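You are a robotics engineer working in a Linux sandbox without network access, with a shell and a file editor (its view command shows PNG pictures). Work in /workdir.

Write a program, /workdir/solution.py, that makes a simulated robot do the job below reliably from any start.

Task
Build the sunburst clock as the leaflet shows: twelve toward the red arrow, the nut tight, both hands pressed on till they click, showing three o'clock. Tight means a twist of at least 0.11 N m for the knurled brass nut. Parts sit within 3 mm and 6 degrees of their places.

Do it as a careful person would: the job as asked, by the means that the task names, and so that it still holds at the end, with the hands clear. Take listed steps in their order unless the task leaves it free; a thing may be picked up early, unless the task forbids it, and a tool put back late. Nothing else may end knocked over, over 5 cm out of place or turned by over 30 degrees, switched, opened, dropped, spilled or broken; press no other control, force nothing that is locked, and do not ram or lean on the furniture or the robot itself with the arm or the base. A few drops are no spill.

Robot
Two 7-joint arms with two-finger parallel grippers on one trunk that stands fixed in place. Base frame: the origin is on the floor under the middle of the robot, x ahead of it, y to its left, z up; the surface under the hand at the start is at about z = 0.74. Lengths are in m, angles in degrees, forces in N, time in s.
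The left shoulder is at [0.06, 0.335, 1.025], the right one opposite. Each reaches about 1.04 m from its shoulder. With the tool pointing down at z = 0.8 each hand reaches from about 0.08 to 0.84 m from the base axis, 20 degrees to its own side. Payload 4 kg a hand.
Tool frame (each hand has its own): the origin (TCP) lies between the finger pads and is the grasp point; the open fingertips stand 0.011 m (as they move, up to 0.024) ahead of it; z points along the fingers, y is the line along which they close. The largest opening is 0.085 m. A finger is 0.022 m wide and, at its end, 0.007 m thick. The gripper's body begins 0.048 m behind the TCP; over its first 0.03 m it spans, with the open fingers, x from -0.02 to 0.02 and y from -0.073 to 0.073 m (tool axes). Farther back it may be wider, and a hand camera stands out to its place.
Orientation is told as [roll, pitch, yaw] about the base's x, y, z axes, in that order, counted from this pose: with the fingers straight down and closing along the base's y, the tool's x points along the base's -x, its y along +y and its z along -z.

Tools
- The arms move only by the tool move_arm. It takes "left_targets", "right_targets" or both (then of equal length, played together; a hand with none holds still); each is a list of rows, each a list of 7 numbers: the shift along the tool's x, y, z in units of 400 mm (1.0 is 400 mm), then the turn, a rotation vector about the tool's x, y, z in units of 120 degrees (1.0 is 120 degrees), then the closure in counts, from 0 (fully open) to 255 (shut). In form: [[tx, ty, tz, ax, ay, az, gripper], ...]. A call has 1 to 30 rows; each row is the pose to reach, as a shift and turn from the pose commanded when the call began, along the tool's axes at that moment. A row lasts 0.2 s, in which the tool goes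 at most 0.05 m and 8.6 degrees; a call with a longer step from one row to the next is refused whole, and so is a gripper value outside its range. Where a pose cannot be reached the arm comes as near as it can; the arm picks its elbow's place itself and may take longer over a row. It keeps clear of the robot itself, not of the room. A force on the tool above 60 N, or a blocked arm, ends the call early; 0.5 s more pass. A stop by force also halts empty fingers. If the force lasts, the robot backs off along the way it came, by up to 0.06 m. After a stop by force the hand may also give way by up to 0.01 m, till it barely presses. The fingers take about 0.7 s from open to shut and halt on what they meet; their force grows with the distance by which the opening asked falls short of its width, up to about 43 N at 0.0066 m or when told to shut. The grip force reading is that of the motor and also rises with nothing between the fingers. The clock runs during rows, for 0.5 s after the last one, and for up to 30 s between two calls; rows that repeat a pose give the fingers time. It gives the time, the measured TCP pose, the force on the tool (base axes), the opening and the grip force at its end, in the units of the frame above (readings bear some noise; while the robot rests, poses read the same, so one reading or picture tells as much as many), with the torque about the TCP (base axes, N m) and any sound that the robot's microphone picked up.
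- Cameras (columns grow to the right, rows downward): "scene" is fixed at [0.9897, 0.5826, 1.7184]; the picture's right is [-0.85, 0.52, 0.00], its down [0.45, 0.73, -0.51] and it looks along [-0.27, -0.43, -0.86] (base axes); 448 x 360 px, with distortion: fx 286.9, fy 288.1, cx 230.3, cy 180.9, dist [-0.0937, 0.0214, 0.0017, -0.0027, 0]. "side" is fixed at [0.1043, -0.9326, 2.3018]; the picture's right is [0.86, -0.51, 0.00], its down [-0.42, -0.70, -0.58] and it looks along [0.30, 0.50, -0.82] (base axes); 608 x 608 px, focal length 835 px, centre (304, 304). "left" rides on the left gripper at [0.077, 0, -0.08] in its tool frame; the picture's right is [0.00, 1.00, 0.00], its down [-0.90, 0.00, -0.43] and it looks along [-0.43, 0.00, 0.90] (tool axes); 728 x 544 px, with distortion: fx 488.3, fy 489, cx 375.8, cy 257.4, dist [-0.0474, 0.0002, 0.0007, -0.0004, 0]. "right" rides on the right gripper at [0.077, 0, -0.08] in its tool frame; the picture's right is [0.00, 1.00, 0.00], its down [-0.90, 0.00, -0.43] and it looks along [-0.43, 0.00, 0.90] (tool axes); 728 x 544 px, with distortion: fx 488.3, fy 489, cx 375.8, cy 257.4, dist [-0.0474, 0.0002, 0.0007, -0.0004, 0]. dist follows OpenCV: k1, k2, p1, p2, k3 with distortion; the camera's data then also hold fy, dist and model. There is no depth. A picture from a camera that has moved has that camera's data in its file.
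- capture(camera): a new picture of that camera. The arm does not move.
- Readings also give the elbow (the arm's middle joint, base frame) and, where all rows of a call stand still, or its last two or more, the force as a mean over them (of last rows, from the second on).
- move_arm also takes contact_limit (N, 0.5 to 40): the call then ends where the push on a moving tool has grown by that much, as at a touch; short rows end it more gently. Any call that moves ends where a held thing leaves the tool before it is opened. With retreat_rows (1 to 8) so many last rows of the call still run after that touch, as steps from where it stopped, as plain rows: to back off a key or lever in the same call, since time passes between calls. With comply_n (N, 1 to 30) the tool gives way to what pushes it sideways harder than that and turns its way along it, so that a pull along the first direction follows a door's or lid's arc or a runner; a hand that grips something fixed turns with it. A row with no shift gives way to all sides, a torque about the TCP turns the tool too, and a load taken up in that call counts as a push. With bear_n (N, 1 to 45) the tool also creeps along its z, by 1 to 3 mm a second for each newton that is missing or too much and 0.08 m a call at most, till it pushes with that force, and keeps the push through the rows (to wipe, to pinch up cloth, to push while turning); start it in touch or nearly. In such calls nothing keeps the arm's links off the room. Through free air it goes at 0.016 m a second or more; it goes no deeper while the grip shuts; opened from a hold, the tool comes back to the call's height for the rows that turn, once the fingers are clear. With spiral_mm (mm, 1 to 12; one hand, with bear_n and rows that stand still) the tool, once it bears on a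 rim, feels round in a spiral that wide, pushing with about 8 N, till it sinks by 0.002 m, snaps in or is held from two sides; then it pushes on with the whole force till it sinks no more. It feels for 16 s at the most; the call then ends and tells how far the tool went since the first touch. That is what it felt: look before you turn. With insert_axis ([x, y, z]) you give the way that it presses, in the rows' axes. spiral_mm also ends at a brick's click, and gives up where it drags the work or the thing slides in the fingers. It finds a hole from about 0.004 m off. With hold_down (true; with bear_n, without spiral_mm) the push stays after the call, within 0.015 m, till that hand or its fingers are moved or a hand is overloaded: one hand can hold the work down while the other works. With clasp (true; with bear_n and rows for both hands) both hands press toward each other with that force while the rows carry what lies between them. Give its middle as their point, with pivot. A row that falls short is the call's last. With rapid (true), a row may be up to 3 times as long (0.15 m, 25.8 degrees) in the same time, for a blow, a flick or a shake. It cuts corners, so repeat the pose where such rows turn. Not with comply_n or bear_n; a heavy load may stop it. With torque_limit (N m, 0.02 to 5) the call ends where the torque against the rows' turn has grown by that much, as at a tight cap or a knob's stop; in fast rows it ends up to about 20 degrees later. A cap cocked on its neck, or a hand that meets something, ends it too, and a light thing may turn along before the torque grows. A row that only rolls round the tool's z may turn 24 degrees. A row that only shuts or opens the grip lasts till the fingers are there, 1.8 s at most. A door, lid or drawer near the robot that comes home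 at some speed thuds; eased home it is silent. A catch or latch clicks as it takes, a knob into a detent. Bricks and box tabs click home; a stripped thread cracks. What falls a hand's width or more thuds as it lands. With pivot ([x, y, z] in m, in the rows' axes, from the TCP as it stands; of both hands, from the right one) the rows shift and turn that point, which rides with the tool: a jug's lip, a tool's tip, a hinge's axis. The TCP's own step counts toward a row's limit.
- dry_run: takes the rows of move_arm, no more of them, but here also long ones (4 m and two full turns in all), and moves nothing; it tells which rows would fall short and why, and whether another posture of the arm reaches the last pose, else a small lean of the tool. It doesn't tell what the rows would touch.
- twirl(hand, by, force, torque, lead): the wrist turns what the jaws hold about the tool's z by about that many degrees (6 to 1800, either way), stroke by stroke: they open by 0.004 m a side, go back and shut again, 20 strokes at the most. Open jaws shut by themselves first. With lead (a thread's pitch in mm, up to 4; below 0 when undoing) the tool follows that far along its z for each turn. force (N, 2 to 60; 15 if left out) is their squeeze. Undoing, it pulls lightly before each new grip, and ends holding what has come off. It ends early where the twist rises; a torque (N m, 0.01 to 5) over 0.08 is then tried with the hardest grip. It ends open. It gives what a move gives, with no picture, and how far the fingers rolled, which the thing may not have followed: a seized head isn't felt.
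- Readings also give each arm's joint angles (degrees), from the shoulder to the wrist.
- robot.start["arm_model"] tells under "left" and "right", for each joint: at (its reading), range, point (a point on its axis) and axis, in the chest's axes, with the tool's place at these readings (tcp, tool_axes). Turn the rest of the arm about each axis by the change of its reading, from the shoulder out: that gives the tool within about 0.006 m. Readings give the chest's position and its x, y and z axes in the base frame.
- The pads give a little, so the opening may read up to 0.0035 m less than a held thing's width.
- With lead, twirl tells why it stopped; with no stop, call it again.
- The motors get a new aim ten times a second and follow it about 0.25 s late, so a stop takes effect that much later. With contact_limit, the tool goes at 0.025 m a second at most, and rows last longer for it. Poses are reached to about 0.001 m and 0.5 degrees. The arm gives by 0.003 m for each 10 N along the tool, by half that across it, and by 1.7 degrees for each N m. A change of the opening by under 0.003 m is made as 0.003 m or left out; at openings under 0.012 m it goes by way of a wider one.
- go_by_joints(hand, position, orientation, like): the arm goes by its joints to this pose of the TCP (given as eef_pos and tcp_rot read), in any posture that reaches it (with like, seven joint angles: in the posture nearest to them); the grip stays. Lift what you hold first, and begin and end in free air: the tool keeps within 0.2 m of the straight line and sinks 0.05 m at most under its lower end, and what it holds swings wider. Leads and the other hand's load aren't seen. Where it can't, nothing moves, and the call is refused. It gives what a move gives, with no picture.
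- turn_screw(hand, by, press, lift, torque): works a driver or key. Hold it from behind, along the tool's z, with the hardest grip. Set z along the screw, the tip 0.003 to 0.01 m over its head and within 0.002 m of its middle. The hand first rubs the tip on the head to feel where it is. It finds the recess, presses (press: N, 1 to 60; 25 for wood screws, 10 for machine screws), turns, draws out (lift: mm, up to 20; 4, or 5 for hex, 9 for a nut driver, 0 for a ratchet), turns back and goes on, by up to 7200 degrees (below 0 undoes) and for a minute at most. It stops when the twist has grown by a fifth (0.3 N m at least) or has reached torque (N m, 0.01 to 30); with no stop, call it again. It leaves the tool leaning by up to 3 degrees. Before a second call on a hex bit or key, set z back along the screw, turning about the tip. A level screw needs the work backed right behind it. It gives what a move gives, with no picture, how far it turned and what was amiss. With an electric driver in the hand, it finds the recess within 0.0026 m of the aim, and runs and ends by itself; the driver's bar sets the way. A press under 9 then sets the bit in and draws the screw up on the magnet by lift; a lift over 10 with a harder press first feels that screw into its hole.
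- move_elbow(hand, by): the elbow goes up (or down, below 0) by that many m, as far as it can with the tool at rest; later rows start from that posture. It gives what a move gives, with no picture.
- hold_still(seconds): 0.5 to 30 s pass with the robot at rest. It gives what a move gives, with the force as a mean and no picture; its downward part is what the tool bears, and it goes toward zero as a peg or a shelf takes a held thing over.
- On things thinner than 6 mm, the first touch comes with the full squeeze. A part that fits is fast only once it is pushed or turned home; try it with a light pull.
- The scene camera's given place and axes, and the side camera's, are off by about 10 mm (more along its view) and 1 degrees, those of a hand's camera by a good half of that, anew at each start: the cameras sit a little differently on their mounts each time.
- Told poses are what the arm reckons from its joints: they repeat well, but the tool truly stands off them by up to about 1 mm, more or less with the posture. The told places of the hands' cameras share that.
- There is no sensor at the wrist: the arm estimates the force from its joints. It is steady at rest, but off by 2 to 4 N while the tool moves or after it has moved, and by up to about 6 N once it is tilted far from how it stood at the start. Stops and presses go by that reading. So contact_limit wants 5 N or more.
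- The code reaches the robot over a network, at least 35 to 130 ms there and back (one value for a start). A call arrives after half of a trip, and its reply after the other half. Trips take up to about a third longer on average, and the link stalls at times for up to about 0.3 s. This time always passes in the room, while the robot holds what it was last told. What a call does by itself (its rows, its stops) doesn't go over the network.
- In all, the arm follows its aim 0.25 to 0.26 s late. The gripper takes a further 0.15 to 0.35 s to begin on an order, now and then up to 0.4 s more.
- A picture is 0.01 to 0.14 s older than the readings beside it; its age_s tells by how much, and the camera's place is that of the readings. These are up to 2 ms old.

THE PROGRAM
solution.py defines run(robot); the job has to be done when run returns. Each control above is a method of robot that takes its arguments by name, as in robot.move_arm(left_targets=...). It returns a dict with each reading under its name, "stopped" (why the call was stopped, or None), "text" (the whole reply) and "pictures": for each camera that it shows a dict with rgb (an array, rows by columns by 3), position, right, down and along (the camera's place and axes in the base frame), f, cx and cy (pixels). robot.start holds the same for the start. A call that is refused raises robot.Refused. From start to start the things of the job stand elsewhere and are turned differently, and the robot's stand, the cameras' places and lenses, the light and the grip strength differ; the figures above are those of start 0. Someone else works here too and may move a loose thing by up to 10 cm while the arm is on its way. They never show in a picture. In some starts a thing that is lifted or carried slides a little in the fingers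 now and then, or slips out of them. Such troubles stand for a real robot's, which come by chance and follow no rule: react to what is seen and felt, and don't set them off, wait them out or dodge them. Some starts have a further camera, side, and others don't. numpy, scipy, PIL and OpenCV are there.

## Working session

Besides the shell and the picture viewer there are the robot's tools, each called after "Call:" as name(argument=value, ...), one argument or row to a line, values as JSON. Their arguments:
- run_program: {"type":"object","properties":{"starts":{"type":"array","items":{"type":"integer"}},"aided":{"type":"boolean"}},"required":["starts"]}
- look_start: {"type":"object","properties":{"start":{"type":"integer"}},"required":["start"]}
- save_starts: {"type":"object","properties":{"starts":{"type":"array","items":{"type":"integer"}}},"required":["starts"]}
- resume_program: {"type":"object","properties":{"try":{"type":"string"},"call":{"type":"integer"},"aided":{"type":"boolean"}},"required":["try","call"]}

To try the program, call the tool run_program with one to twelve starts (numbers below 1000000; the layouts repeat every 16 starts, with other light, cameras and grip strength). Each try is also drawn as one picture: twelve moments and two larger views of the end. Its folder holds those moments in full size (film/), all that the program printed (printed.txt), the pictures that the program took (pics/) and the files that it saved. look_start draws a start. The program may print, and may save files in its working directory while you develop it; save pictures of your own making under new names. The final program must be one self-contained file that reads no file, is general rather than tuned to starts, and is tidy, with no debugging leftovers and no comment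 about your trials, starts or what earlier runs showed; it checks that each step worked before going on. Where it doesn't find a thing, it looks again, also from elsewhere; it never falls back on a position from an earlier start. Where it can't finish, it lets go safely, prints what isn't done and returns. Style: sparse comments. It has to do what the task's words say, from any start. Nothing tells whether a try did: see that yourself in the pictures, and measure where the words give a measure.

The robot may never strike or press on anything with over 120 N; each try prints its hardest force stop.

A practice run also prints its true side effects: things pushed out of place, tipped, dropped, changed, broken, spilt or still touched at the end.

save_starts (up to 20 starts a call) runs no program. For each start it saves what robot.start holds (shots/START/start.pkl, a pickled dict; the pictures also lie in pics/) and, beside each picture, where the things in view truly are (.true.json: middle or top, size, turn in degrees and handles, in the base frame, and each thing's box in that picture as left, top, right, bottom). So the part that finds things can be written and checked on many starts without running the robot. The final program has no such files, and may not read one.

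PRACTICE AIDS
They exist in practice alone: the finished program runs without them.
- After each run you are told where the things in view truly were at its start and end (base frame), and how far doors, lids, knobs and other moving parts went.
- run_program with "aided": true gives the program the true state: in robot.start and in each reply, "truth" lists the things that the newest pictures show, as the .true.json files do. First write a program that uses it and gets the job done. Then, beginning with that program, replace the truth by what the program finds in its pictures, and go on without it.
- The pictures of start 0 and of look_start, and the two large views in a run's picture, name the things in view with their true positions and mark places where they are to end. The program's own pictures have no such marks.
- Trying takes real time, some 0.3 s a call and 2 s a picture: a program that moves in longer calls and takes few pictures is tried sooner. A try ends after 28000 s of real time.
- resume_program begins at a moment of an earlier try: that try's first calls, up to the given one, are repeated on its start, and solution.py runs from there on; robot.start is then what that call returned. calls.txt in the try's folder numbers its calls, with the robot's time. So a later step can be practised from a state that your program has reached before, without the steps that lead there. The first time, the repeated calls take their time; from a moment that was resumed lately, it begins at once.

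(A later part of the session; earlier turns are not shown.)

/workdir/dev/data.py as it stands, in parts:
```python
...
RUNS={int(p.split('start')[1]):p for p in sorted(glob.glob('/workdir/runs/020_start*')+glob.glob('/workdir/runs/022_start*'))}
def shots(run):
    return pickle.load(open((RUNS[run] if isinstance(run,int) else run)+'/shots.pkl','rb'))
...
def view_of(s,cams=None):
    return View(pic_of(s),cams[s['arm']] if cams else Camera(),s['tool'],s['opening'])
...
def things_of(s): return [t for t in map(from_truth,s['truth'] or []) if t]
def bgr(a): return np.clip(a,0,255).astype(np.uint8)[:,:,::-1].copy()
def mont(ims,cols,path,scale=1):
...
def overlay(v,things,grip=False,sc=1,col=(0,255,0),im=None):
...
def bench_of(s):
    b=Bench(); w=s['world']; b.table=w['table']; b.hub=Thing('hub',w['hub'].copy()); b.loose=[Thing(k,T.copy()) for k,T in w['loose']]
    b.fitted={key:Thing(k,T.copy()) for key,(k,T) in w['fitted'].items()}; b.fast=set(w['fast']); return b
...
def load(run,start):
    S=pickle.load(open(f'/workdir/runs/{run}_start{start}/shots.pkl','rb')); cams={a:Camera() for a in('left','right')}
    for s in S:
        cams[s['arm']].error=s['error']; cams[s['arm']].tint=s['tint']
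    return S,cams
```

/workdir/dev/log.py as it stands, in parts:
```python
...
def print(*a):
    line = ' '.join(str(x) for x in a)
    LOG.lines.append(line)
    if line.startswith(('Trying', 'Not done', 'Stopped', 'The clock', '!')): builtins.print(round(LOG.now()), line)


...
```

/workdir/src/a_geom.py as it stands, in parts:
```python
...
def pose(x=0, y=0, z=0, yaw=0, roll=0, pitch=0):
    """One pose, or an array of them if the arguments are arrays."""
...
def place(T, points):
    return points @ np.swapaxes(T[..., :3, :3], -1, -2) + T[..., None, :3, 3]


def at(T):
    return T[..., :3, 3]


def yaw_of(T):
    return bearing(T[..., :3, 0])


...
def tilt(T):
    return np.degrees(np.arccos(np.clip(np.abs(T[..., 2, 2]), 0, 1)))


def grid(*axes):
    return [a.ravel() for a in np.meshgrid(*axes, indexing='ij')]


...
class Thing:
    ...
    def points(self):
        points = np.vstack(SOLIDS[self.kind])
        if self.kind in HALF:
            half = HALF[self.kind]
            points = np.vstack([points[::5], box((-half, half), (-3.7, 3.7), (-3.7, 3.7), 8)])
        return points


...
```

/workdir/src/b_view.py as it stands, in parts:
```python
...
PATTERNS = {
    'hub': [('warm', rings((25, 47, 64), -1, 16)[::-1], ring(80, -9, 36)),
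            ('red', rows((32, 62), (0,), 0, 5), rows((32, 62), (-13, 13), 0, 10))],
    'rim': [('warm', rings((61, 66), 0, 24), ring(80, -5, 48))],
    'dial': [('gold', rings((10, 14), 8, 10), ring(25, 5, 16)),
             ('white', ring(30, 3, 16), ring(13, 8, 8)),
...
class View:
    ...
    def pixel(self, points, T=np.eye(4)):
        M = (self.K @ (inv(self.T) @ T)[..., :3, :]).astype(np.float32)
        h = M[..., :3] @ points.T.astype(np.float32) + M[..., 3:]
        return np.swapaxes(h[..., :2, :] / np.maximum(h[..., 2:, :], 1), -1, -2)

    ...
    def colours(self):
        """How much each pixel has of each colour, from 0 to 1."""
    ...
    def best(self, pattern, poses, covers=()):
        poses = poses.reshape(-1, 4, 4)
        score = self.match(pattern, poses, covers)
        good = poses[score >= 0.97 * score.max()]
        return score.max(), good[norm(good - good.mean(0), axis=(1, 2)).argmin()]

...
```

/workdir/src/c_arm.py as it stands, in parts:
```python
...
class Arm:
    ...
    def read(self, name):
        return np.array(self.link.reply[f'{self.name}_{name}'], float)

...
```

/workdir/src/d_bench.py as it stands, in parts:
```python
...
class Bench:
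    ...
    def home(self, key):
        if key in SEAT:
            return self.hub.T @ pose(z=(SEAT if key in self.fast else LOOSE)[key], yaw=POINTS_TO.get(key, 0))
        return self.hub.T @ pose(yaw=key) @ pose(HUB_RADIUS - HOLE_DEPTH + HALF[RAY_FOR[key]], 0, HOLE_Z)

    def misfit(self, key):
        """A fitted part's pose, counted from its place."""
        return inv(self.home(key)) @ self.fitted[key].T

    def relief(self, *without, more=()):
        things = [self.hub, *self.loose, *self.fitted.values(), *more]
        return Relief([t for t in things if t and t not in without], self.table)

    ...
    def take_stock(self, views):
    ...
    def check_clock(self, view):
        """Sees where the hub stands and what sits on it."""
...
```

```bash
cd /workdir; grep -v shot runs/025_start104/log.txt | cut -c1-200; ls runs/025_start104 runs/025_start107; cat runs/025_start107/printed.txt; tail -3 runs/025_start107/calls.txt
```

```text
     stock long rest[601 302 738] short rest[ 577 -273  738] dial[819 216 738] bezel[ 778 -202  738] long[601 277 756] long[605 380 756] long[600 225 756] long[604 328 756] short[ 568 -249  756] short
     cams [-0.1  3.2 -7.6 -0.7  0.2  0.2] [ 2.4 -4.4  8.5 -1.1  0.5 -0. ] hub [694.5  49.5 776.4]
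  96 put_aside
  96 take red r c9 [613 -83 738] 0/0
     again True [ 1.2 -1.1  0. ] 0.9
     held [ 0.5 -0.1  0.2] 0.0
 157 insert 0
     hub [694.8  49.6] -0.2
 178 take long l c18 [600 225 756] 20/21
     again True [ 0. -1.  0.] 0.3
     held [ 1.4  0.2 -0.1] 0.6
     hub [693.8  49.9] -0.2 0:-1.2
 219 insert 180
 219 take long l c20 [601 277 756] 0/0
     again True [ 0.8 -1.2  0. ] -0.1
     held [0.6 0.3 0.4] 0.5
     hub [695.6  49.8] -0.3 0:-1.0 180:-1.0
 266 insert -90
 266 take long l c20 [604 328 756] 5/11
     again True [ 0.2 -1.1  0. ] -0.2
     held [0.2 0.4 0.1] 0.6
     hub [695.4  50.4] -0.2 0:-1.2 180:-0.9 -90:-0.4
 309 insert 90
 309 take long l c19 [605 380 756] 0/0
     again True [-0.2 -2.1  0. ] -0.3
     held [0.6 0.3 0.3] 0.6
     hub [695.3  49.2] -0.3 0:-1.2 180:-1.0 -90:-0.8 90:-3.0
 351 insert -135
 351 take short l c28 [ 540 -204  756] 7/5
     again True [ 1.7 -1.3  0. ] -0.0
     held [0.2 0.5 1. ] 0.0
     hub [695.6  49.7] -0.2 0:-1.3 180:-1.2 -90:-1.1 90:-3.0 -135:-1.6
 403 insert 45
 403 take short l c33 [ 568 -249  756] 11/7
     again True [ 1.2 -2.4  0. ] 0.1
     held [ 0.4 -0.   0.2] 0.6
     hub [695.3  49.5] -0.1 0:-1.3 180:-1.3 -90:-1.0 90:-3.0 -135:-1.8 45:2.0
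 451 push_home 45
 451 take short l c1 [756 110 766] 7/7
     hub [694.4  48.5] -0.1 0:-1.5 180:-0.9 -90:-0.9 90:-3.0 -135:-1.7 45:-1.7
 478 insert -45
     hub [693.7  48.2] -0.1 0:-1.1 180:-1.0 -90:3.5 90:-2.6 -135:-1.4 45:-1.9
 492 take short r c33 [ 593 -294  756] 0/15
     again True [ 0.7 -1.8  0. ] -0.1
     held [ 0.5 -0.   0.7] 0.5
     hub [693.9  48.2] -0.7 0:-1.0 180:-1.0 -90:3.1 90:-2.5 -135:-1.4 45:-2.0 -45:0.4
 534 push_home -45
 534 take short r c2 [752 -11 766] 11/11
     hub [693.7  48.6] -0.5 0:-1.0 180:-1.0 -90:3.3 90:-2.5 -135:-1.4 45:-2.0 -45:-2.2
 559 insert 135
 559 take short r c32 [ 619 -339  756] 0/5
     again True [-0.1 -0.3  0. ] -0.3
     held [ 0.8 -0.   1.1] 0.6
     hub [693.9  48.1] -0.2 0:-0.9 180:-1.0 -90:3.8 90:-2.7 -135:-1.3 45:-2.1 -45:-2.3 135:2.9
 601 push_home 135
 601 take short r c1 [633 109 766] 5/5
     hub [693.9  48.3] -0.1 0:-1.1 180:-1.1 -90:3.6 90:-2.7 -135:-1.5 45:-2.1 -45:-2.4 135:-0.7
     hub [694.2  48.5] -0.2 0:-1.3 180:-1.3 -90:-0.9 90:-2.7 -135:-1.8 45:-1.8 -45:-2.6 135:-0.4
 636 take dial l c5 [819 216 738] 12/12
     again True [ 0.4 -0.5  0. ] 0.1
     held [-0.3  0.3  0.6] 0.5
     hub [693.7  49.8] -0.3 0:-0.6 180:-1.8 -90:-0.0 90:-2.7 -135:-1.5 45:-2.1 -45:-1.4 135:-1.7 dial:0.6
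     hub [693.6  49.6] -0.4 0:-0.5 180:-1.7 -90:4.8 90:-3.8 -135:-1.1 45:-2.4 -45:-1.3 135:-1.7 dial:0.6
 682 take bezel r c0 [ 778 -202  738] 0/0
     again True [ 1.5 -0.4  0. ] 0.0
     held [0. 0. 0.] 0.0
      707 stopped in row 4 (right hand): the force on the tool changed by as much as was asked; the commanded pose now l []
     hub [693.5  49.2] -0.4 0:-0.4 180:-1.6 -90:4.6 90:-3.8 -135:-1.0 45:-2.4 -45:-1.3 135:-1.7 dial:0.6 bezel:1.1
     hub [693.9  49.7] -0.3 0:-0.7 180:-2.0 -90:-0.1 90:-2.8 -135:-1.6 45:-2.2 -45:-1.5 135:-1.6 dial:0.4 bezel:1.2
 727 take nut l c1 [785 460 738] 4/4
     again True [ 0.9 -0.7  0. ] 0.0
     held [-0.5  0.2  0.5] 1.1
     hub [694.   51.4] -0.2 0:-0.6 180:-1.9 -90:0.2 90:-2.8 -135:-1.6 45:-2.1 -45:-1.3 135:-1.4 dial:0.3 bezel:1.2 nut:0.3
 761 screw
 761 take nut l c0 [694  51 795] 0/0
      880 stopped in row 2 (left hand): the torque grew by the amount asked; the commanded pose is now the measured one []
     tighten (-1, 38.5) True
      886 stopped in row 3 (left hand): the torque grew by the amount asked; the commanded pose is now the measured one []
     tighten (-2, 38.6) True
     hub [693.4  51. ] 0.3 0:0.3 180:-2.2 -90:0.8 90:-2.8 -135:-1.6 45:-1.3 -45:-0.2 135:-1.7 dial:0.6 bezel:0.9 nut:0.0
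     hub [693.1  50.4] 0.2 0:0.2 180:-2.1 -90:5.2 90:-3.6 -135:-1.3 45:-1.7 -45:-0.2 135:-1.8 dial:0.7 bezel:1.0 nut:0.0
 911 take red r c5 [ 645 -171  738] 9/9
     again True [1.7 2.3 0.2] -1.6
     held [ 0.6 -0.2 -0.2] 0.2
     hub [692.4  50.4] -0.2 0:0.3 180:-2.1 -90:5.2 90:-3.4 -135:-1.3 45:-1.6 -45:-0.2 135:-1.7 dial:0.7 bezel:0.8 nut:0.0 red:1.2
 950 press red
     hub [692.9  50.7] -0.1 0:0.1 180:-2.6 -90:0.5 90:-3.4 -135:-1.8 45:-1.4 -45:-0.5 135:-1.7 dial:0.5 bezel:0.8 nut:0.0 red:1.2
      973 None ['heard: snap']
      976 stopped in row 2 (left hand): the held thing left the tool; the commanded pose is now the measured one []
     hub [693.5  50.2] -0.0 0:0.1 180:-2.4 -90:0.7 90:-3.4 -135:-1.7 45:-1.3 -45:-0.4 135:-1.5 dial:0.5 bezel:0.8 nut:0.0 red:1.3
     hub [693.   50.1] -0.1 0:0.2 180:-2.1 -90:5.1 90:-3.5 -135:-1.4 45:-1.7 -45:-0.3 135:-1.8 dial:0.6 bezel:0.8 nut:0.0 red:1.3
 995 take black r c6 [ 727 -365  738] 9/9
     again True [0.4 0.2 0. ] 0.1
     held [ 0.3 -0.4  0.6] 0.4
      1022 stopped in row 3 (right hand): the force on the tool changed by as much as was asked; the commanded pose now l []
      1040 None ['the right tool went since the first touch: [0.0014, 0.0005, -0.0001]']
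     hub [693.3  50.5] -0.1 0:0.8 180:-2.1 -90:5.2 90:-3.0 -135:-1.2 45:-0.9 -45:0.2 135:-1.5 dial:0.6 bezel:0.8 nut:0.0 red:1.8 black:0.5
1050 press black
     hub [693.5  51.2] 0.0 0:0.4 180:-2.3 -90:0.5 90:-3.0 -135:-1.7 45:-0.7 -45:-0.1 135:-1.7 dial:0.6 bezel:0.7 nut:0.0 red:2.2 black:1.1
      1073 None ['heard: snap']
     hub [694.1  50.7] -0.0 0:0.5 180:-2.4 -90:0.5 90:-3.0 -135:-1.7 45:-0.8 -45:-0.0 135:-1.5 dial:0.6 bezel:0.7 nut:0.0 red:1.9 black:1.5
The clock is built.
runs/025_start104:
calls.txt
film
film.png
log.txt
pics
printed.txt
shots.pkl
solution.py

runs/025_start107:
calls.txt
film
film.png
pics
printed.txt
solution.py
44 79.3 s capture
45 82.4 s move_arm
46 82.4 s capture
```

```bash
cd /workdir; grep -v shot runs/025_start114/log.txt | cut -c1-170 | tail -50; grep -n "shot" runs/025_start114/log.txt | tail -40 | awk '{print $1,$3,$4}' | tr '\n' ';'
```

```text
      860 None ['the left tool went since the first touch: [-0.0005, 0.0, -0.001]']
     hub [695.7  51.9] 0.5 0:-0.6 180:-1.2 -90:1.7 90:-4.1 -45:-0.7 45:-2.6 -135:-0.2 135:-2.1 dial:-1.6 bezel:0.5 nut:0.0 red:-1.7
 871 press red
      885 None ['heard: snap']
     hub [696.1  51.8] 0.6 0:-0.5 180:-1.1 -90:1.7 90:-4.0 -45:-0.5 45:-2.6 -135:-0.1 135:-1.9 dial:-1.5 bezel:0.6 nut:0.0 red:-1.4
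     hub [696.   52.3] 0.3 0:-0.5 180:-1.7 -90:1.7 90:-4.0 -45:-0.9 45:-2.6 -135:-0.4 135:-1.9 dial:-1.5 bezel:0.4 nut:0.0 red:-1.6
 907 take black r c7 [ 780 -276  740] 9/9
     again True [ 0.5 -0.7  0. ] -0.2
     held [0.5 0.  0.2] 0.3
      933 stopped in row 3 (right hand): the force on the tool changed by as much as was asked; the commanded pose now l []
      936 stopped in row 3 (right hand): it sank and bears again, or is held from two sides; the commanded pose is now t ['the right tool went since the first touch: [-0.
     hub [695.7  52.2] 0.1 0:-0.6 180:-1.7 -90:1.7 90:-4.0 -45:-0.8 45:-2.6 -135:-0.4 135:-1.8 dial:-1.5 bezel:0.5 nut:0.0 red:-1.7
Trying again: a part did not stay in its place (long black hand)
     hub [695.7  52.2] 0.1 0:-0.6 180:-1.7 -90:1.7 90:-4.1 -45:-0.9 45:-2.7 -135:-0.4 135:-1.8 dial:-1.5 bezel:0.5 nut:0.0 red:-1.6
     stock long rest[606 336 740] short rest[ 557 -290  740] lacking ['black']
     stock long rest[605 336 740] short rest[ 556 -291  740] black[654  -5 740] lacking []
1010 put_aside
Trying again: a part is out of reach (long black hand)
     hub [695.6  52.5] 0.2 0:-0.6 180:-1.8 -90:1.7 90:-4.1 -45:-0.9 45:-2.6 -135:-0.5 135:-2.0 dial:-1.6 bezel:0.5 nut:0.0 red:-1.7
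     stock long rest[606 336 740] short rest[ 557 -291  740] lacking ['black']
     stock long rest[605 336 740] short rest[ 557 -290  740] black[ 478 -157  740] lacking []
     hub [695.5  51.9] 0.4 0:-0.8 180:-1.3 -90:1.6 90:-4.1 -45:-0.7 45:-2.8 -135:-0.3 135:-1.9 dial:-1.5 bezel:0.6 nut:0.0 red:-1.6 black:-46.1
1117 take black l c3 [ 478 -157  740] 0/0
     again False [0. 0. 0.] 0.0
     again False [0. 0. 0.] 0.0
Trying again: a part is not where it was (long black hand)
     hub [695.5  52. ] 0.4 0:-0.6 180:-1.5 -90:1.5 90:-4.1 -45:-0.7 45:-2.6 -135:-0.3 135:-2.0 dial:-1.6 bezel:0.5 nut:0.0 red:-1.6 black:-45.8
     stock long rest[606 336 740] short rest[ 557 -291  740] lacking []
1156 turn black
1156 take black l c9 [696  52 810] 0/0
      1181 None ['heard: pop']
      1182 None ['heard: snap']
     hub [696.1  52. ] 0.5 0:-0.9 180:-1.3 -90:1.5 90:-4.2 -45:-0.7 45:-2.8 -135:-0.2 135:-1.8 dial:-1.6 bezel:0.4 nut:0.0 red:-1.7 black:4.6
1188 turn black
1188 take black l c9 [696  52 810] 0/0
     hub [695.5  51.2] -0.9 0:-0.9 180:-1.4 -90:1.5 90:-4.4 -45:-0.7 45:-2.8 -135:-0.3 135:-1.9 dial:-3.9 bezel:0.4 nut:0.0 red:-1.7 black:4.9
1208 turn black
1208 take black l c9 [695  51 810] 0/0
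      1221 None ['heard: pop']
      1222 None ['heard: snap']
     hub [695.2  51.6] -0.5 0:-0.8 180:-1.2 -90:1.7 90:-4.2 -45:-0.9 45:-2.8 -135:-0.4 135:-2.1 dial:-3.9 bezel:0.2 nut:0.0 red:-1.7 black:-1.5
1228 press black
     hub [695.8  50.7] 0.2 0:-0.7 180:-1.3 -90:1.6 90:-4.1 -45:-0.7 45:-2.7 -135:-0.4 135:-2.0 dial:-3.9 bezel:0.2 nut:0.0 red:-1.6 black:-1.5
Trying again: a hand did not click (long black hand)
     hub [695.9  51. ] 0.2 0:-0.9 180:-1.5 -90:1.5 90:-4.3 -45:-0.7 45:-2.8 -135:-0.4 135:-1.9 dial:-3.9 bezel:0.2 nut:0.0 red:-1.6 black:-1.6
     stock long rest[605 336 740] short rest[ 557 -291  740] lacking []
1275 press black
     hub [695.6  50.6] 0.6 0:-0.8 180:-1.5 -90:1.5 90:-4.1 -45:-0.8 45:-2.6 -135:-0.4 135:-1.8 dial:-3.9 bezel:0.2 nut:0.0 red:-1.6 black:-1.3
Stopped: a hand did not click (long black hand)
Not done: long black hand: not home
158: 65 inspect;160: 66 overview;161: 67 overview;162: 68 overview;163: 69 overview;165: 70 overview;166: 71 overview;167: 72 overview;168: 73 overview;169: 74 overview;170: 75 overview;174: 76 inspect;176: 77 overview;177: 78 overview;178: 79 overview;179: 80 overview;181: 81 overview;182: 82 overview;183: 83 overview;184: 84 overview;185: 85 overview;186: 86 overview;188: 87 inspect;191: 88 reach_for;193: 89 reach_for;196: 90 inspect;198: 91 overview;199: 92 overview;200: 93 overview;201: 94 overview;207: 95 inspect;211: 96 inspect;217: 97 inspect;220: 98 inspect;223: 99 inspect;225: 100 overview;226: 101 overview;227: 102 overview;228: 103 overview;231: 104 inspect;
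```

```bash
cd /workdir; grep -n -B3 -A6 "did not stay" runs/025_start114/log.txt | cut -c1-260; cat > tmp/p1.py <<'E'
exec(open('/workdir/dev/data.py').read())
S,cams=load('025',114)
ims=[]
for i in (64,65,76,87):
    s=S[i]; v=view_of(s,cams); b=bench_of(s)
    uv=v.pixel(at(b.home('black'))[None])[0].astype(int)
    im=bgr(v.rgb)[uv[1]-110:uv[1]+110,uv[0]-110:uv[0]+110]
    ims.append(cv2.resize(im,None,fx=2.5,fy=2.5,interpolation=cv2.INTER_CUBIC))
    dk=(v.colours['dark']*255).astype(np.uint8)[uv[1]-110:uv[1]+110,uv[0]-110:uv[0]+110]
    ims.append(cv2.resize(dk,None,fx=2.5,fy=2.5))
    poses = b.home('black') @ pose(*grid((-1, 0, 1), (-1, 0, 1), 0, np.arange(0, 360, 2)))
    for pat in (PATTERNS['black'],PATTERNS['black'][:1],PATTERNS['black'][1:]):
        sc,T=v.best(pat,poses); print(i,s['arm'],s['tag'],round(sc,2),round(yaw_of(T)))
mont(ims,4,'/workdir/v/a.png',0.8)
E
python3 tmp/p1.py
```

```text
154-      936 stopped in row 3 (right hand): it sank and bears again, or is held from two sides; the commanded pose is now t ['the right tool went since the first touch: [-0.0004, -0.0008, -0.006]', 'heard: snap']
155-      shot 64 inspect
156-     hub [695.7  52.2] 0.1 0:-0.6 180:-1.7 -90:1.7 90:-4.0 -45:-0.8 45:-2.6 -135:-0.4 135:-1.8 dial:-1.5 bezel:0.5 nut:0.0 red:-1.7
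157:Trying again: a part did not stay in its place (long black hand)
158-      shot 65 inspect
159-     hub [695.7  52.2] 0.1 0:-0.6 180:-1.7 -90:1.7 90:-4.1 -45:-0.9 45:-2.7 -135:-0.4 135:-1.8 dial:-1.5 bezel:0.5 nut:0.0 red:-1.6
160-      shot 66 overview
161-      shot 67 overview
162-      shot 68 overview
163-      shot 69 overview
64 right inspect 0.4 -46
64 right inspect 1.0 -50
64 right inspect 0.4 -46
65 right inspect 0.38 -46
65 right inspect 1.0 -50
65 right inspect 0.38 60
76 right inspect 0.38 -46
76 right inspect 1.0 -48
76 right inspect 0.39 58
87 left inspect 0.72 -46
87 left inspect 1.0 -50
87 left inspect 0.76 -48
```

View /workdir/v/a.png

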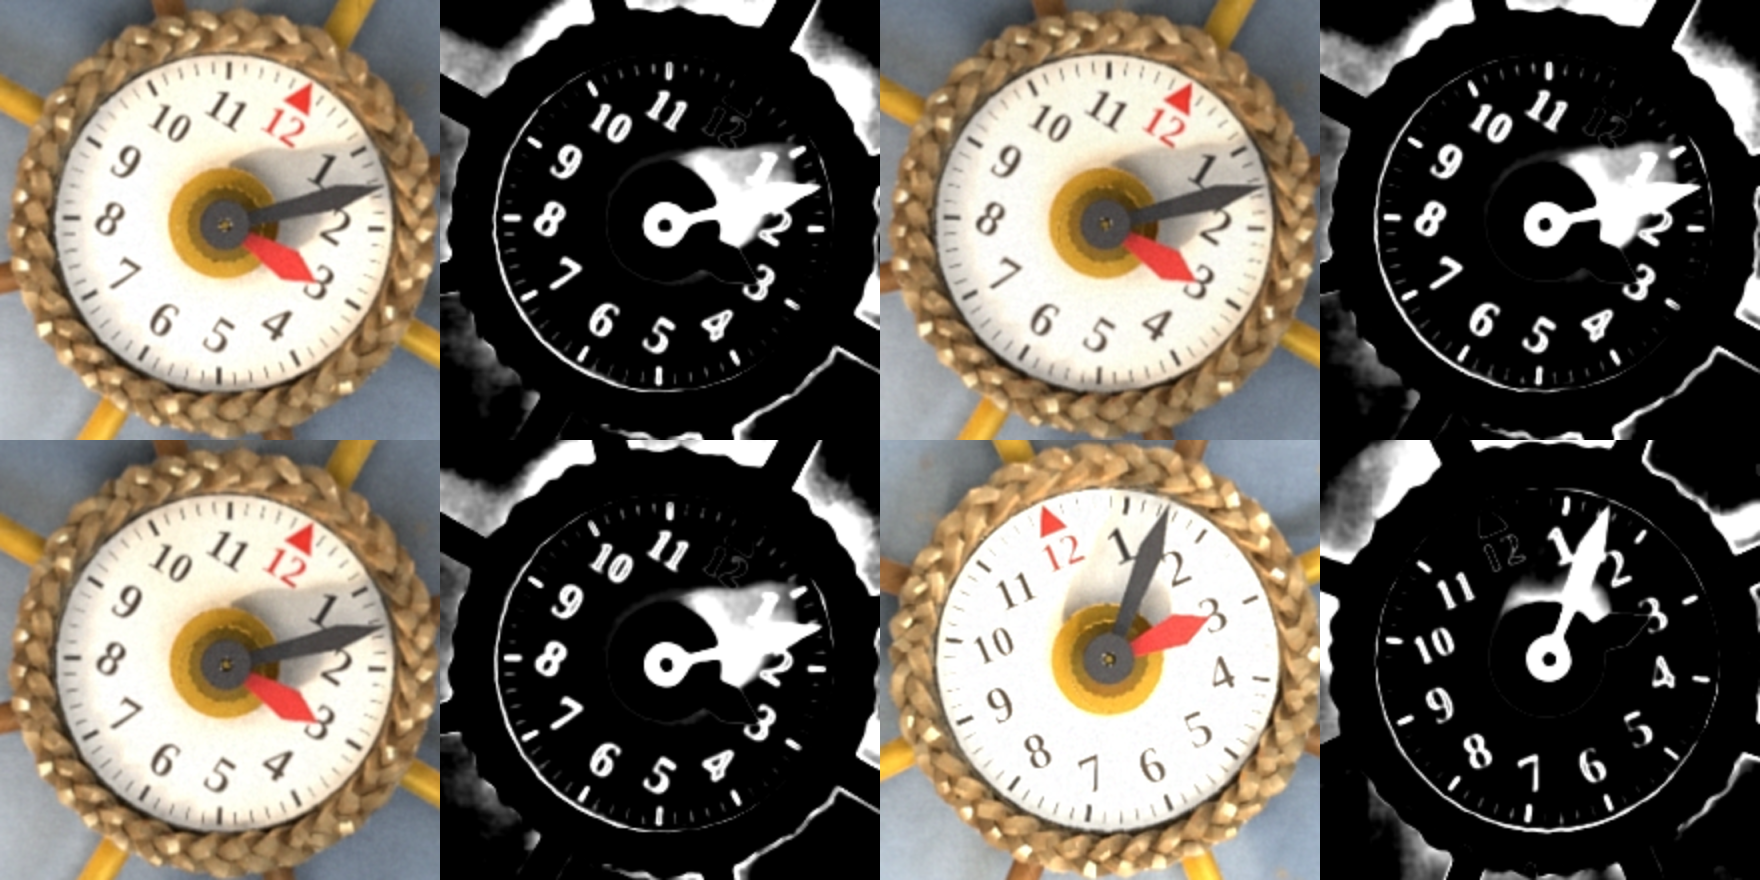

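```bash
cd /workdir; cat > tmp/p2.py <<'E'
exec(open('/workdir/dev/data.py').read())
ims=[]
for st in (104,129,114):
    S,cams=load('025',st)
    idx=[i for i,s in enumerate(S) if s['tag']=='inspect' and -90 in s['world']['fitted']]
    for arm in('left','right'):
        i=[i for i in idx if S[i]['arm']==arm]
        if not i: continue
        i=i[min(2,len(i)-1)]
        s=S[i]; v=view_of(s,cams); b=bench_of(s); b.check_clock(v)
        print(st,i,arm,at(v.T).round(),round(tilt(v.T)),b.misfit(-90)[0,3].round(1))
        im=overlay(v,[b.fitted[-90]],sc=4)
        uv=(v.pixel(at(b.fitted[-90].T@pose(35))[None])[0]*4).astype(int)
        im=np.pad(im,((250,250),(250,250),(0,0)))
        ims.append(im[uv[1]:uv[1]+500,uv[0]:uv[0]+500])
mont(ims,3,'/workdir/v/a.png',1)
import json
for i in range(16):
    try: t=json.load(open(f'/workdir/shots/{i}/pics/000_scene.true.json'))
    except Exception as e: print(i,e); continue
    t=t if isinstance(t,list) else t['things']
    print(i,[(x['name'][:7],np.round(np.array(x.get('centre',x.get('top')))*1000),np.round(np.array(x['size'])*1000),x['yaw']) for x in t if 'leaf' in x['name'] or 'hub' in x['name']])
E
python3 tmp/p2.py; grep -h tighten runs/025_*/log.txt | tr '\n' ' '
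```

```text
104 33 left [ 692.   49. 1114.] 1 -1.1
104 42 right [ 699.   48. 1098.] 2 3.3
129 25 left [ 701.   50. 1111.] 1 10.3
129 28 right [ 690.   53. 1102.] 1 3.5
114 34 left [ 695.   47. 1098.] 0 -0.3
114 38 right [ 697.   46. 1105.] 1 -0.2
0 [('clock h', array([695.,   0., 778.]), array([140., 140.,  76.]), -90.0)]
1 [('clock h', array([695.,  50., 778.]), array([140., 140.,  76.]), -90.0)]
2 [('clock h', array([695.,  50., 778.]), array([140., 140.,  76.]), -90.0)]
3 [('clock h', array([695.,   0., 778.]), array([140., 140.,  76.]), -90.0)]
4 [('clock h', array([695., 150., 778.]), array([140., 140.,  76.]), -90.0)]
5 [('clock h', array([745.,  50., 778.]), array([140., 140.,  76.]), -90.0)]
6 [('clock h', array([695., -50., 778.]), array([140., 140.,  76.]), -90.0)]
7 [('clock h', array([695.,  50., 778.]), array([140., 140.,  76.]), -90.0)]
8 [('clock h', array([695.,  50., 778.]), array([140., 140.,  76.]), -90.0)]
9 [('clock h', array([695.,  50., 778.]), array([140., 140.,  76.]), -90.0)]
10 [('clock h', array([695., -50., 778.]), array([140., 140.,  76.]), -90.0)]
11 []
12 [('clock h', array([695.,  50., 778.]), array([140., 140.,  76.]), -90.0)]
13 [('clock h', array([695.,  50., 778.]), array([140., 140.,  76.]), -90.0)]
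14 []
15 [('clock h', array([695.,   0., 778.]), array([140., 140.,  76.]), -90.0)]
     tighten (-3, 44.5) True      tighten (-5, 44.8) True      tighten (-11, 29.1) True      tighten (-3, 28.7) True      tighten (-2, 35.7) True      tighten (-3, 36.3) True      tighten (-1, 38.5) True      tighten (-2, 38.6) True      tighten (-13, 27.9) True      tighten (-15, 28.1) True      tighten (-2, 38.4) True      tighten (-2, 38.0) True      tighten (-2, 26.0) True      tighten (-2, 25.5) True      tighten (-4, 40.3) True      tighten (-3, 40.1) True 
```

View /workdir/v/a.png

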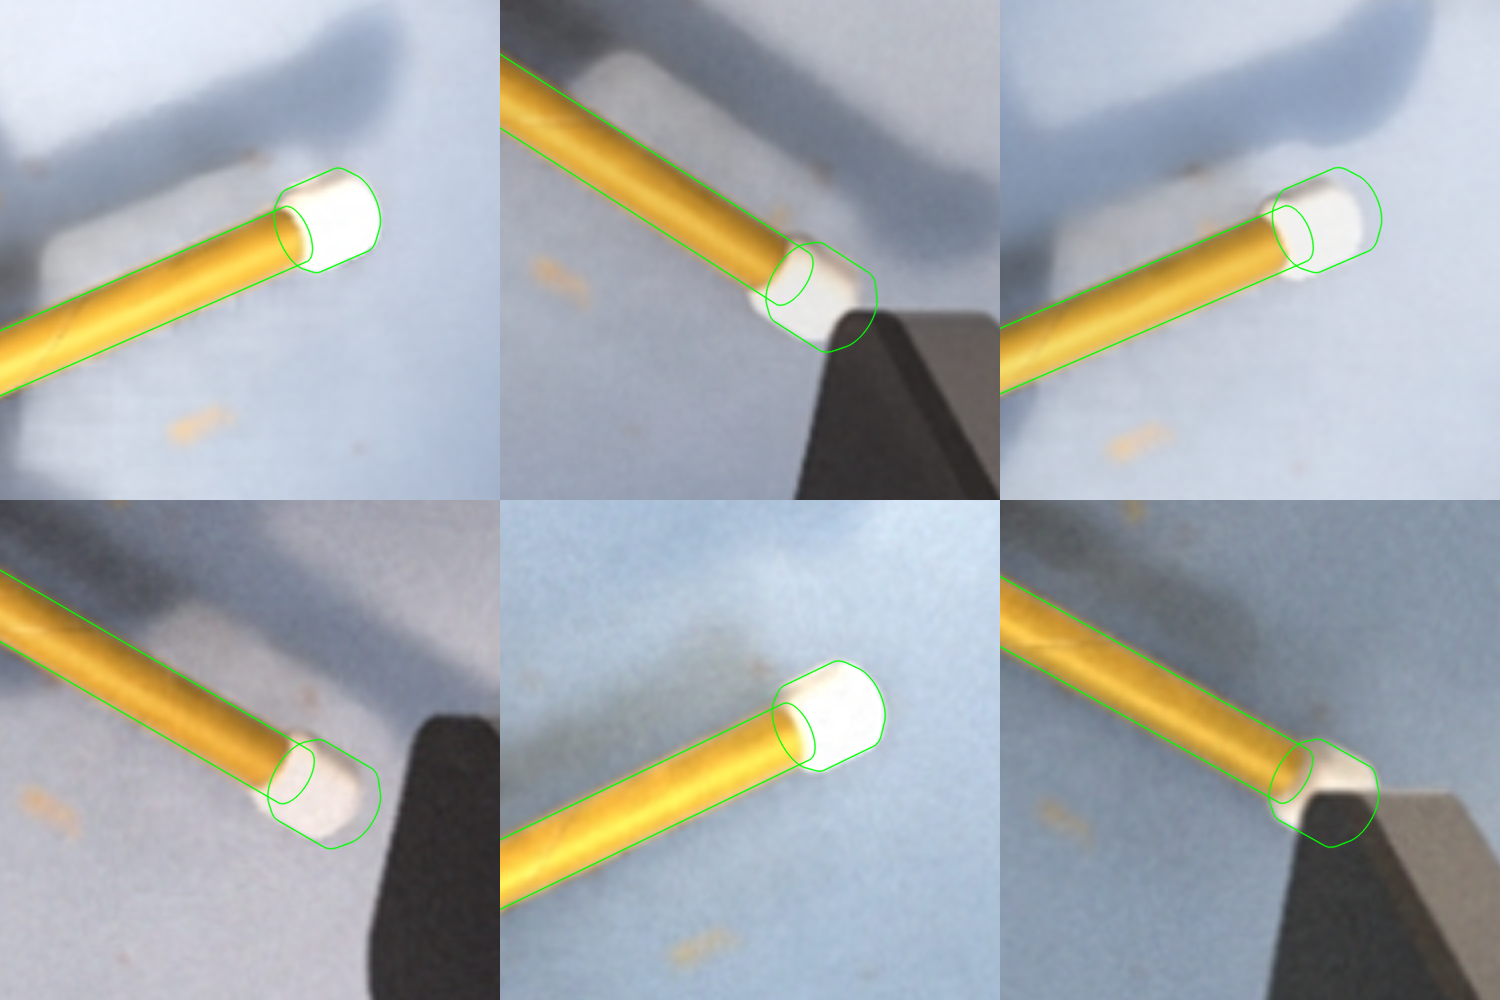

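```bash
cd /workdir; cat > tmp/p3.py <<'E'
exec(open('/workdir/dev/data.py').read())
ims=[]
for st in (101,104,111):
    S,cams=load('025',st)
    b=bench_of([s for s in S if s['world'] and s['world']['loose']][0])
    views=[view_of(s,cams) for s in S[:16]]
    print([s['tag'] for s in S[:18]])
    b.take_stock(views[:4])
    im=np.dstack([b.bare*200]*3).astype(np.uint8); im[b.relief().z>b.table+1]=(0,128,255)
    for d in (8,):
        P=place(b.home(0)@pose(35.5),Thing('long',0).points())
        for p in P: im[int(p[0]-300),int(p[1]+800)]=(0,0,255)
    ims.append(im[::-1,::-1][:, 200:1400])
    ims.append(cv2.resize(bgr(views[1].rgb),None,fx=1.4,fy=1.4))
mont(ims,2,'/workdir/v/a.png',0.6)
E
python3 tmp/p3.py
```

```text
['overview', 'overview', 'overview', 'overview', 'prepare', 'prepare', 'prepare', 'prepare', 'prepare', 'prepare', 'prepare', 'prepare', 'prepare', 'prepare', 'prepare', 'prepare', 'reach_for', 'reach_for']
['overview', 'overview', 'overview', 'overview', 'prepare', 'prepare', 'prepare', 'prepare', 'prepare', 'prepare', 'prepare', 'prepare', 'prepare', 'prepare', 'prepare', 'prepare', 'reach_for', 'carry']
['overview', 'overview', 'overview', 'overview', 'prepare', 'prepare', 'prepare', 'prepare', 'prepare', 'prepare', 'prepare', 'prepare', 'prepare', 'prepare', 'prepare', 'prepare', 'reach_for', 'carry']
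```

View /workdir/v/a.png

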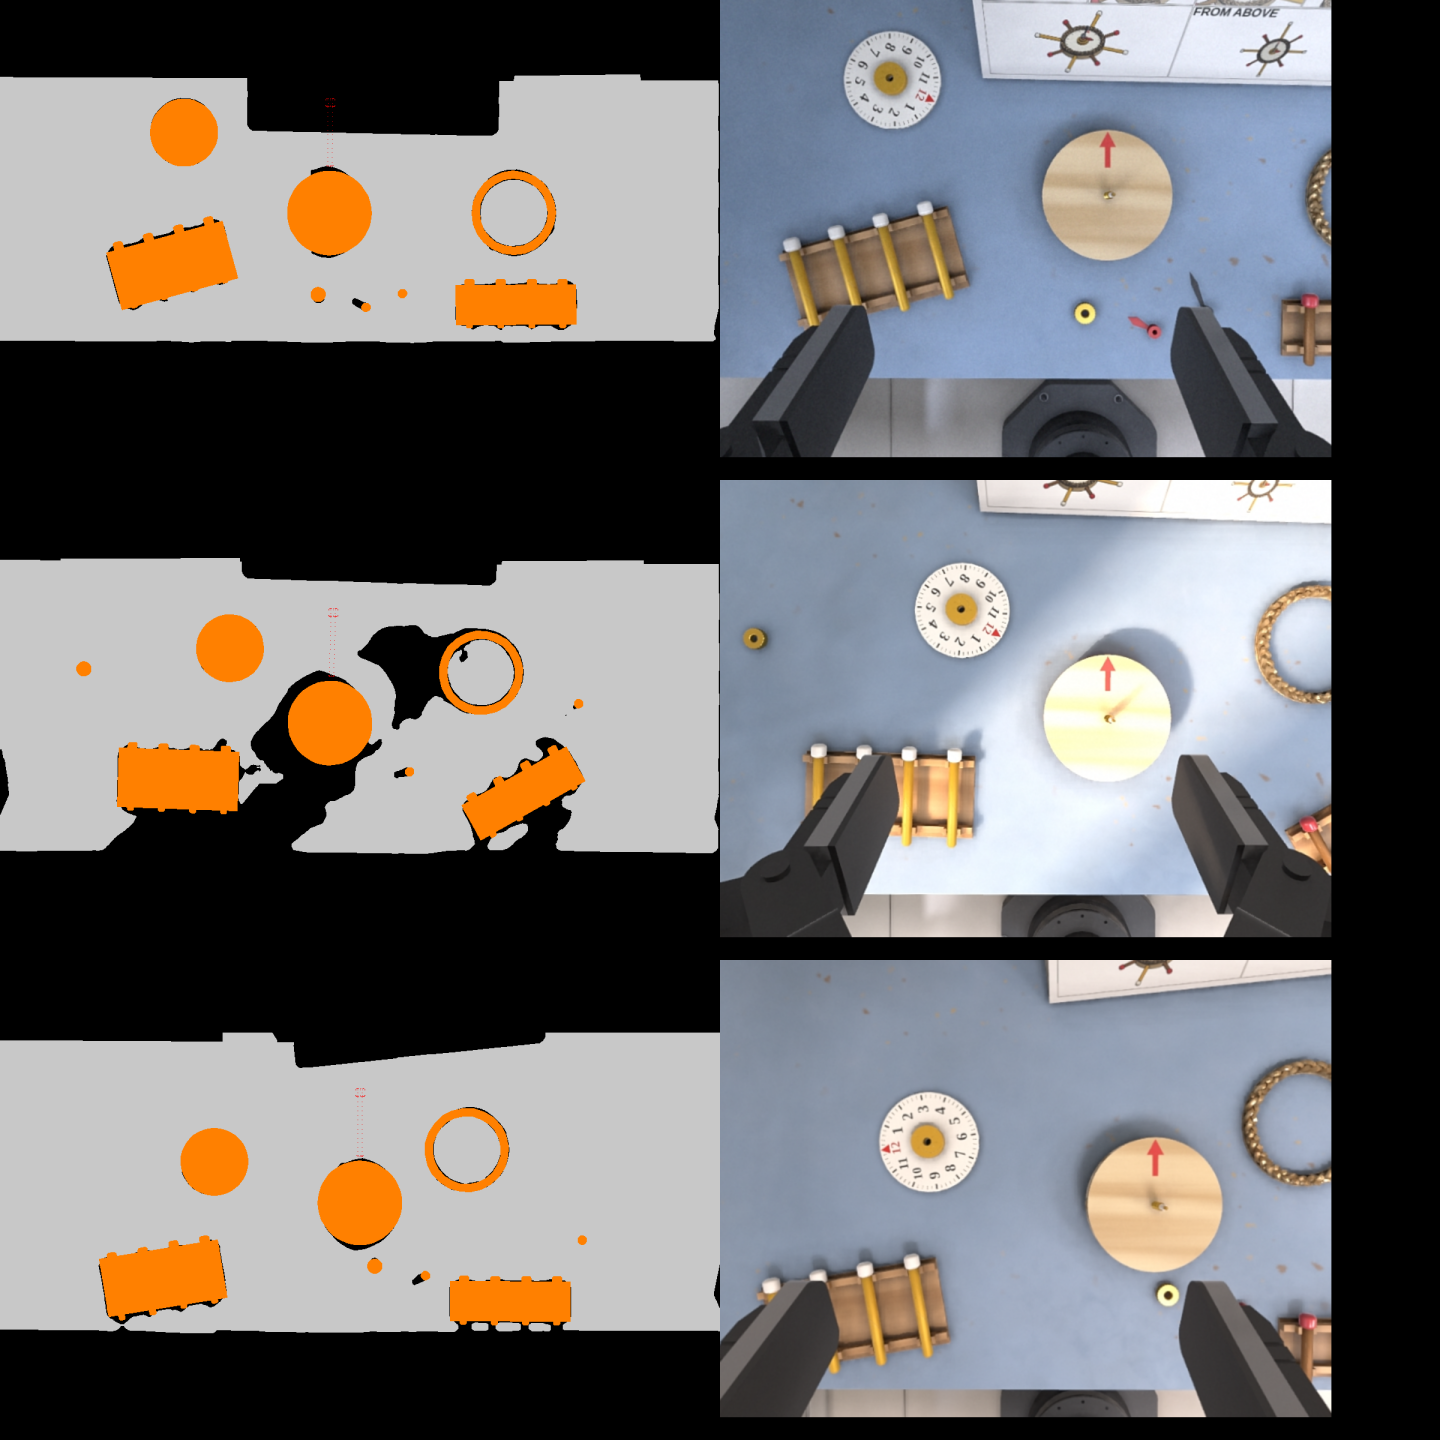

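```bash
cd /workdir; cat > tmp/p4.py <<'E'
exec(open('/workdir/dev/data.py').read())
import json
for r in sorted(RUNS):
    S=shots(r); L=[]
    for s in S:
        for t in s['truth'] or []:
            if 'leaf' in t['name']: L.append(t)
    hub=[t for t in things_of(S[1])+things_of(S[0])+things_of(S[5]) if t.kind=='hub']
    f=lambda t:(np.round(np.array(t.get('centre',t.get('top')))*1000),np.round(np.array(t['size'])*1000),t['yaw'])
    print(r,at(hub[0].T).round(),*( (f(L[0]),f(L[-1])[::2]) if L else ()))
print(L[0] if L else None)
E
python3 tmp/p4.py; grep -l leaf shots/*/pics/*.true.json | head -50 | tr '\n' ' '; grep -v shot runs/025_start101/log.txt | head -40 | cut -c1-200
```

```text
0 [695.   0. 778.] (array([1031.,  -14.,  873.]), array([420., 193., 265.]), -94.0) (array([1031.,  -14.,  873.]), -94.0)
1 [695.  50. 778.] (array([1034.,    5.,  873.]), array([420., 193., 265.]), -98.0) (array([1034.,    5.,  873.]), -98.0)
2 [695.  50. 778.] (array([1030.,  -66.,  873.]), array([420., 193., 265.]), -89.0) (array([1030.,  -66.,  873.]), -89.0)
3 [695.   0. 778.] (array([1049.,   68.,  873.]), array([420., 193., 265.]), -94.0) (array([1049.,   68.,  873.]), -94.0)
4 [695. 150. 778.] (array([1043.,  249.,  873.]), array([420., 193., 265.]), -95.0) (array([1043.,  249.,  873.]), -95.0)
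5 [745.  50. 778.] (array([973., -24., 873.]), array([420., 193., 265.]), -91.0) (array([1010.,  -38.,  873.]), -98.0)
6 [695. -50. 778.] (array([1041.,  -31.,  873.]), array([420., 193., 265.]), -87.0) (array([1041.,  -31.,  873.]), -87.0)
7 [695.  50. 778.] (array([952., -67., 873.]), array([420., 193., 265.]), -88.0) (array([968., -71., 873.]), -91.0)
9 [695.  50. 778.] (array([1020.,   69.,  873.]), array([420., 193., 265.]), -91.0) (array([1020.,   69.,  873.]), -91.0)
10 [695. -50. 778.] (array([1004., -147.,  873.]), array([420., 193., 265.]), -90.0) (array([1004., -147.,  873.]), -90.0)
11 [745. 150. 778.] (array([1102.,  171.,  873.]), array([420., 193., 265.]), -88.0) (array([1102.,  171.,  873.]), -88.0)
12 [695.  50. 778.] (array([1053.,  108.,  873.]), array([420., 193., 265.]), -89.0) (array([1053.,  108.,  873.]), -89.0)
14 [695. -50. 778.] (array([1018.,   80.,  873.]), array([420., 193., 265.]), -92.0) (array([1018.,   80.,  873.]), -92.0)
15 [695.   0. 778.] (array([1034.,  -90.,  873.]), array([420., 193., 265.]), -84.0) (array([1034.,  -90.,  873.]), -84.0)
{'name': 'leaflet', 'centre': [1.034, -0.09, 0.873], 'size': [0.42, 0.193, 0.265], 'yaw': -84.0, 'tilt': 0, 'foot_top_z': [0.74, 1.005]}
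     stock long rest[657 313 740] short rest[ 592 -260  740] dial[879 293 740] bezel[ 745 -257  740] long[669 289 758] long[683 239 758] long[641 389 758] long[655 339 758] short[ 593 -183  758] short
     cams [ 4.  -2.2  0.1 -0.4 -0.1 -0.2] [ 1.2 -2.3  6.6 -0.   0.2 -0.5] hub [744.5  50.4 778.3]
  86 put_aside
  86 take nut l c8 [609  69 740] 0/0
     again False [0. 0. 0.] 0.0
     again True [ 0.5 -0.2  0. ] 0.0
     held [-0.2 -0.2  0.5] 0.4
 126 put_aside
 126 take black r c18 [610 -71 740] 0/0
     again True [-0.2  0.   0. ] 0.1
     held [-0.2 -0.   0.5] 1.1
 192 insert 0
     hub [744.8  49.7] -0.1
 208 take long l c24 [683 239 758] 25/29
     again True [0.6 0.1 0. ] 0.0
     held [-0.8  0.1 -0.4] 1.8
Trying again: a ray missed its hole
 240 put_away
     hub [743.8  49.5] -0.1
     stock long rest[659 313 740] short rest[ 592 -260  740] dial[879 293 740] bezel[ 745 -257  740] long[669 289 758] long[642 389 758] long[655 339 758] long[727 518 747] short[ 593 -183  758] short
 291 insert 0
 291 take long l c27 [669 289 758] 25/29
     again True [ 0.2 -0.5  0. ] 0.1
     held [-1.6 -0.2 -0.1] 1.5
Trying again: a ray missed its hole
 340 put_away
     hub [744.1  49.9] -0.1
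     stock long rest[659 313 740] short rest[ 592 -260  740] dial[879 293 740] bezel[ 745 -257  740] long[656 339 758] long[642 389 758] long[788 427 747] long[727 519 747] short[ 594 -183  758] short
 388 insert 0
 388 take long l c27 [656 339 758] 25/29
     again True [-0.2 -0.6  0. ] 0.1
     held [-1.4 -0.2 -0. ] 1.6
     hub [743.9  49.9] -0.2 0:-0.4
 451 insert -90
 451 take long l c21 [642 389 758] 10/18
     again True [-0.3 -0.7  0. ] 0.1
     held [-0.1  0.1  0.1] 1.3
     hub [744.   50.4] -0.3 0:-0.4 -90:2.0
 498 insert 180
 498 take long l c23 [727 519 747] 0/0
```

```bash
cd /workdir; ls shots/5/pics shots/7/pics shots/13/pics shots/8/pics; cat > tmp/p5.py <<'E'
import cv2,glob,numpy as np
exec(open('/workdir/dev/data.py').read())
ims=[]
for i in (5,7,13,8,11,0):
    p=f'/workdir/shots/{i}/pics/000_scene.png'
    ims.append(cv2.resize(cv2.imread(p),None,fx=1.4,fy=1.4,interpolation=cv2.INTER_CUBIC))
mont(ims,3,'/workdir/v/a.png',1)
E
python3 tmp/p5.py
```

```text
shots/13/pics:
000_left.json
000_left.png
000_left.true.json
000_right.json
000_right.png
000_right.true.json
000_scene.json
000_scene.png
000_scene.true.json
000_side.json
000_side.png
000_side.true.json

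shots/5/pics:
000_left.json
000_left.png
000_left.true.json
000_right.json
000_right.png
000_right.true.json
000_scene.json
000_scene.png
000_scene.true.json
000_side.json
000_side.png
000_side.true.json

shots/7/pics:
000_left.json
000_left.png
000_left.true.json
000_right.json
000_right.png
000_right.true.json
000_scene.json
000_scene.png
000_scene.true.json
000_side.json
000_side.png
000_side.true.json

shots/8/pics:
000_left.json
000_left.png
000_left.true.json
000_right.json
000_right.png
000_right.true.json
000_scene.json
000_scene.png
000_scene.true.json
000_side.json
000_side.png
000_side.true.json
```

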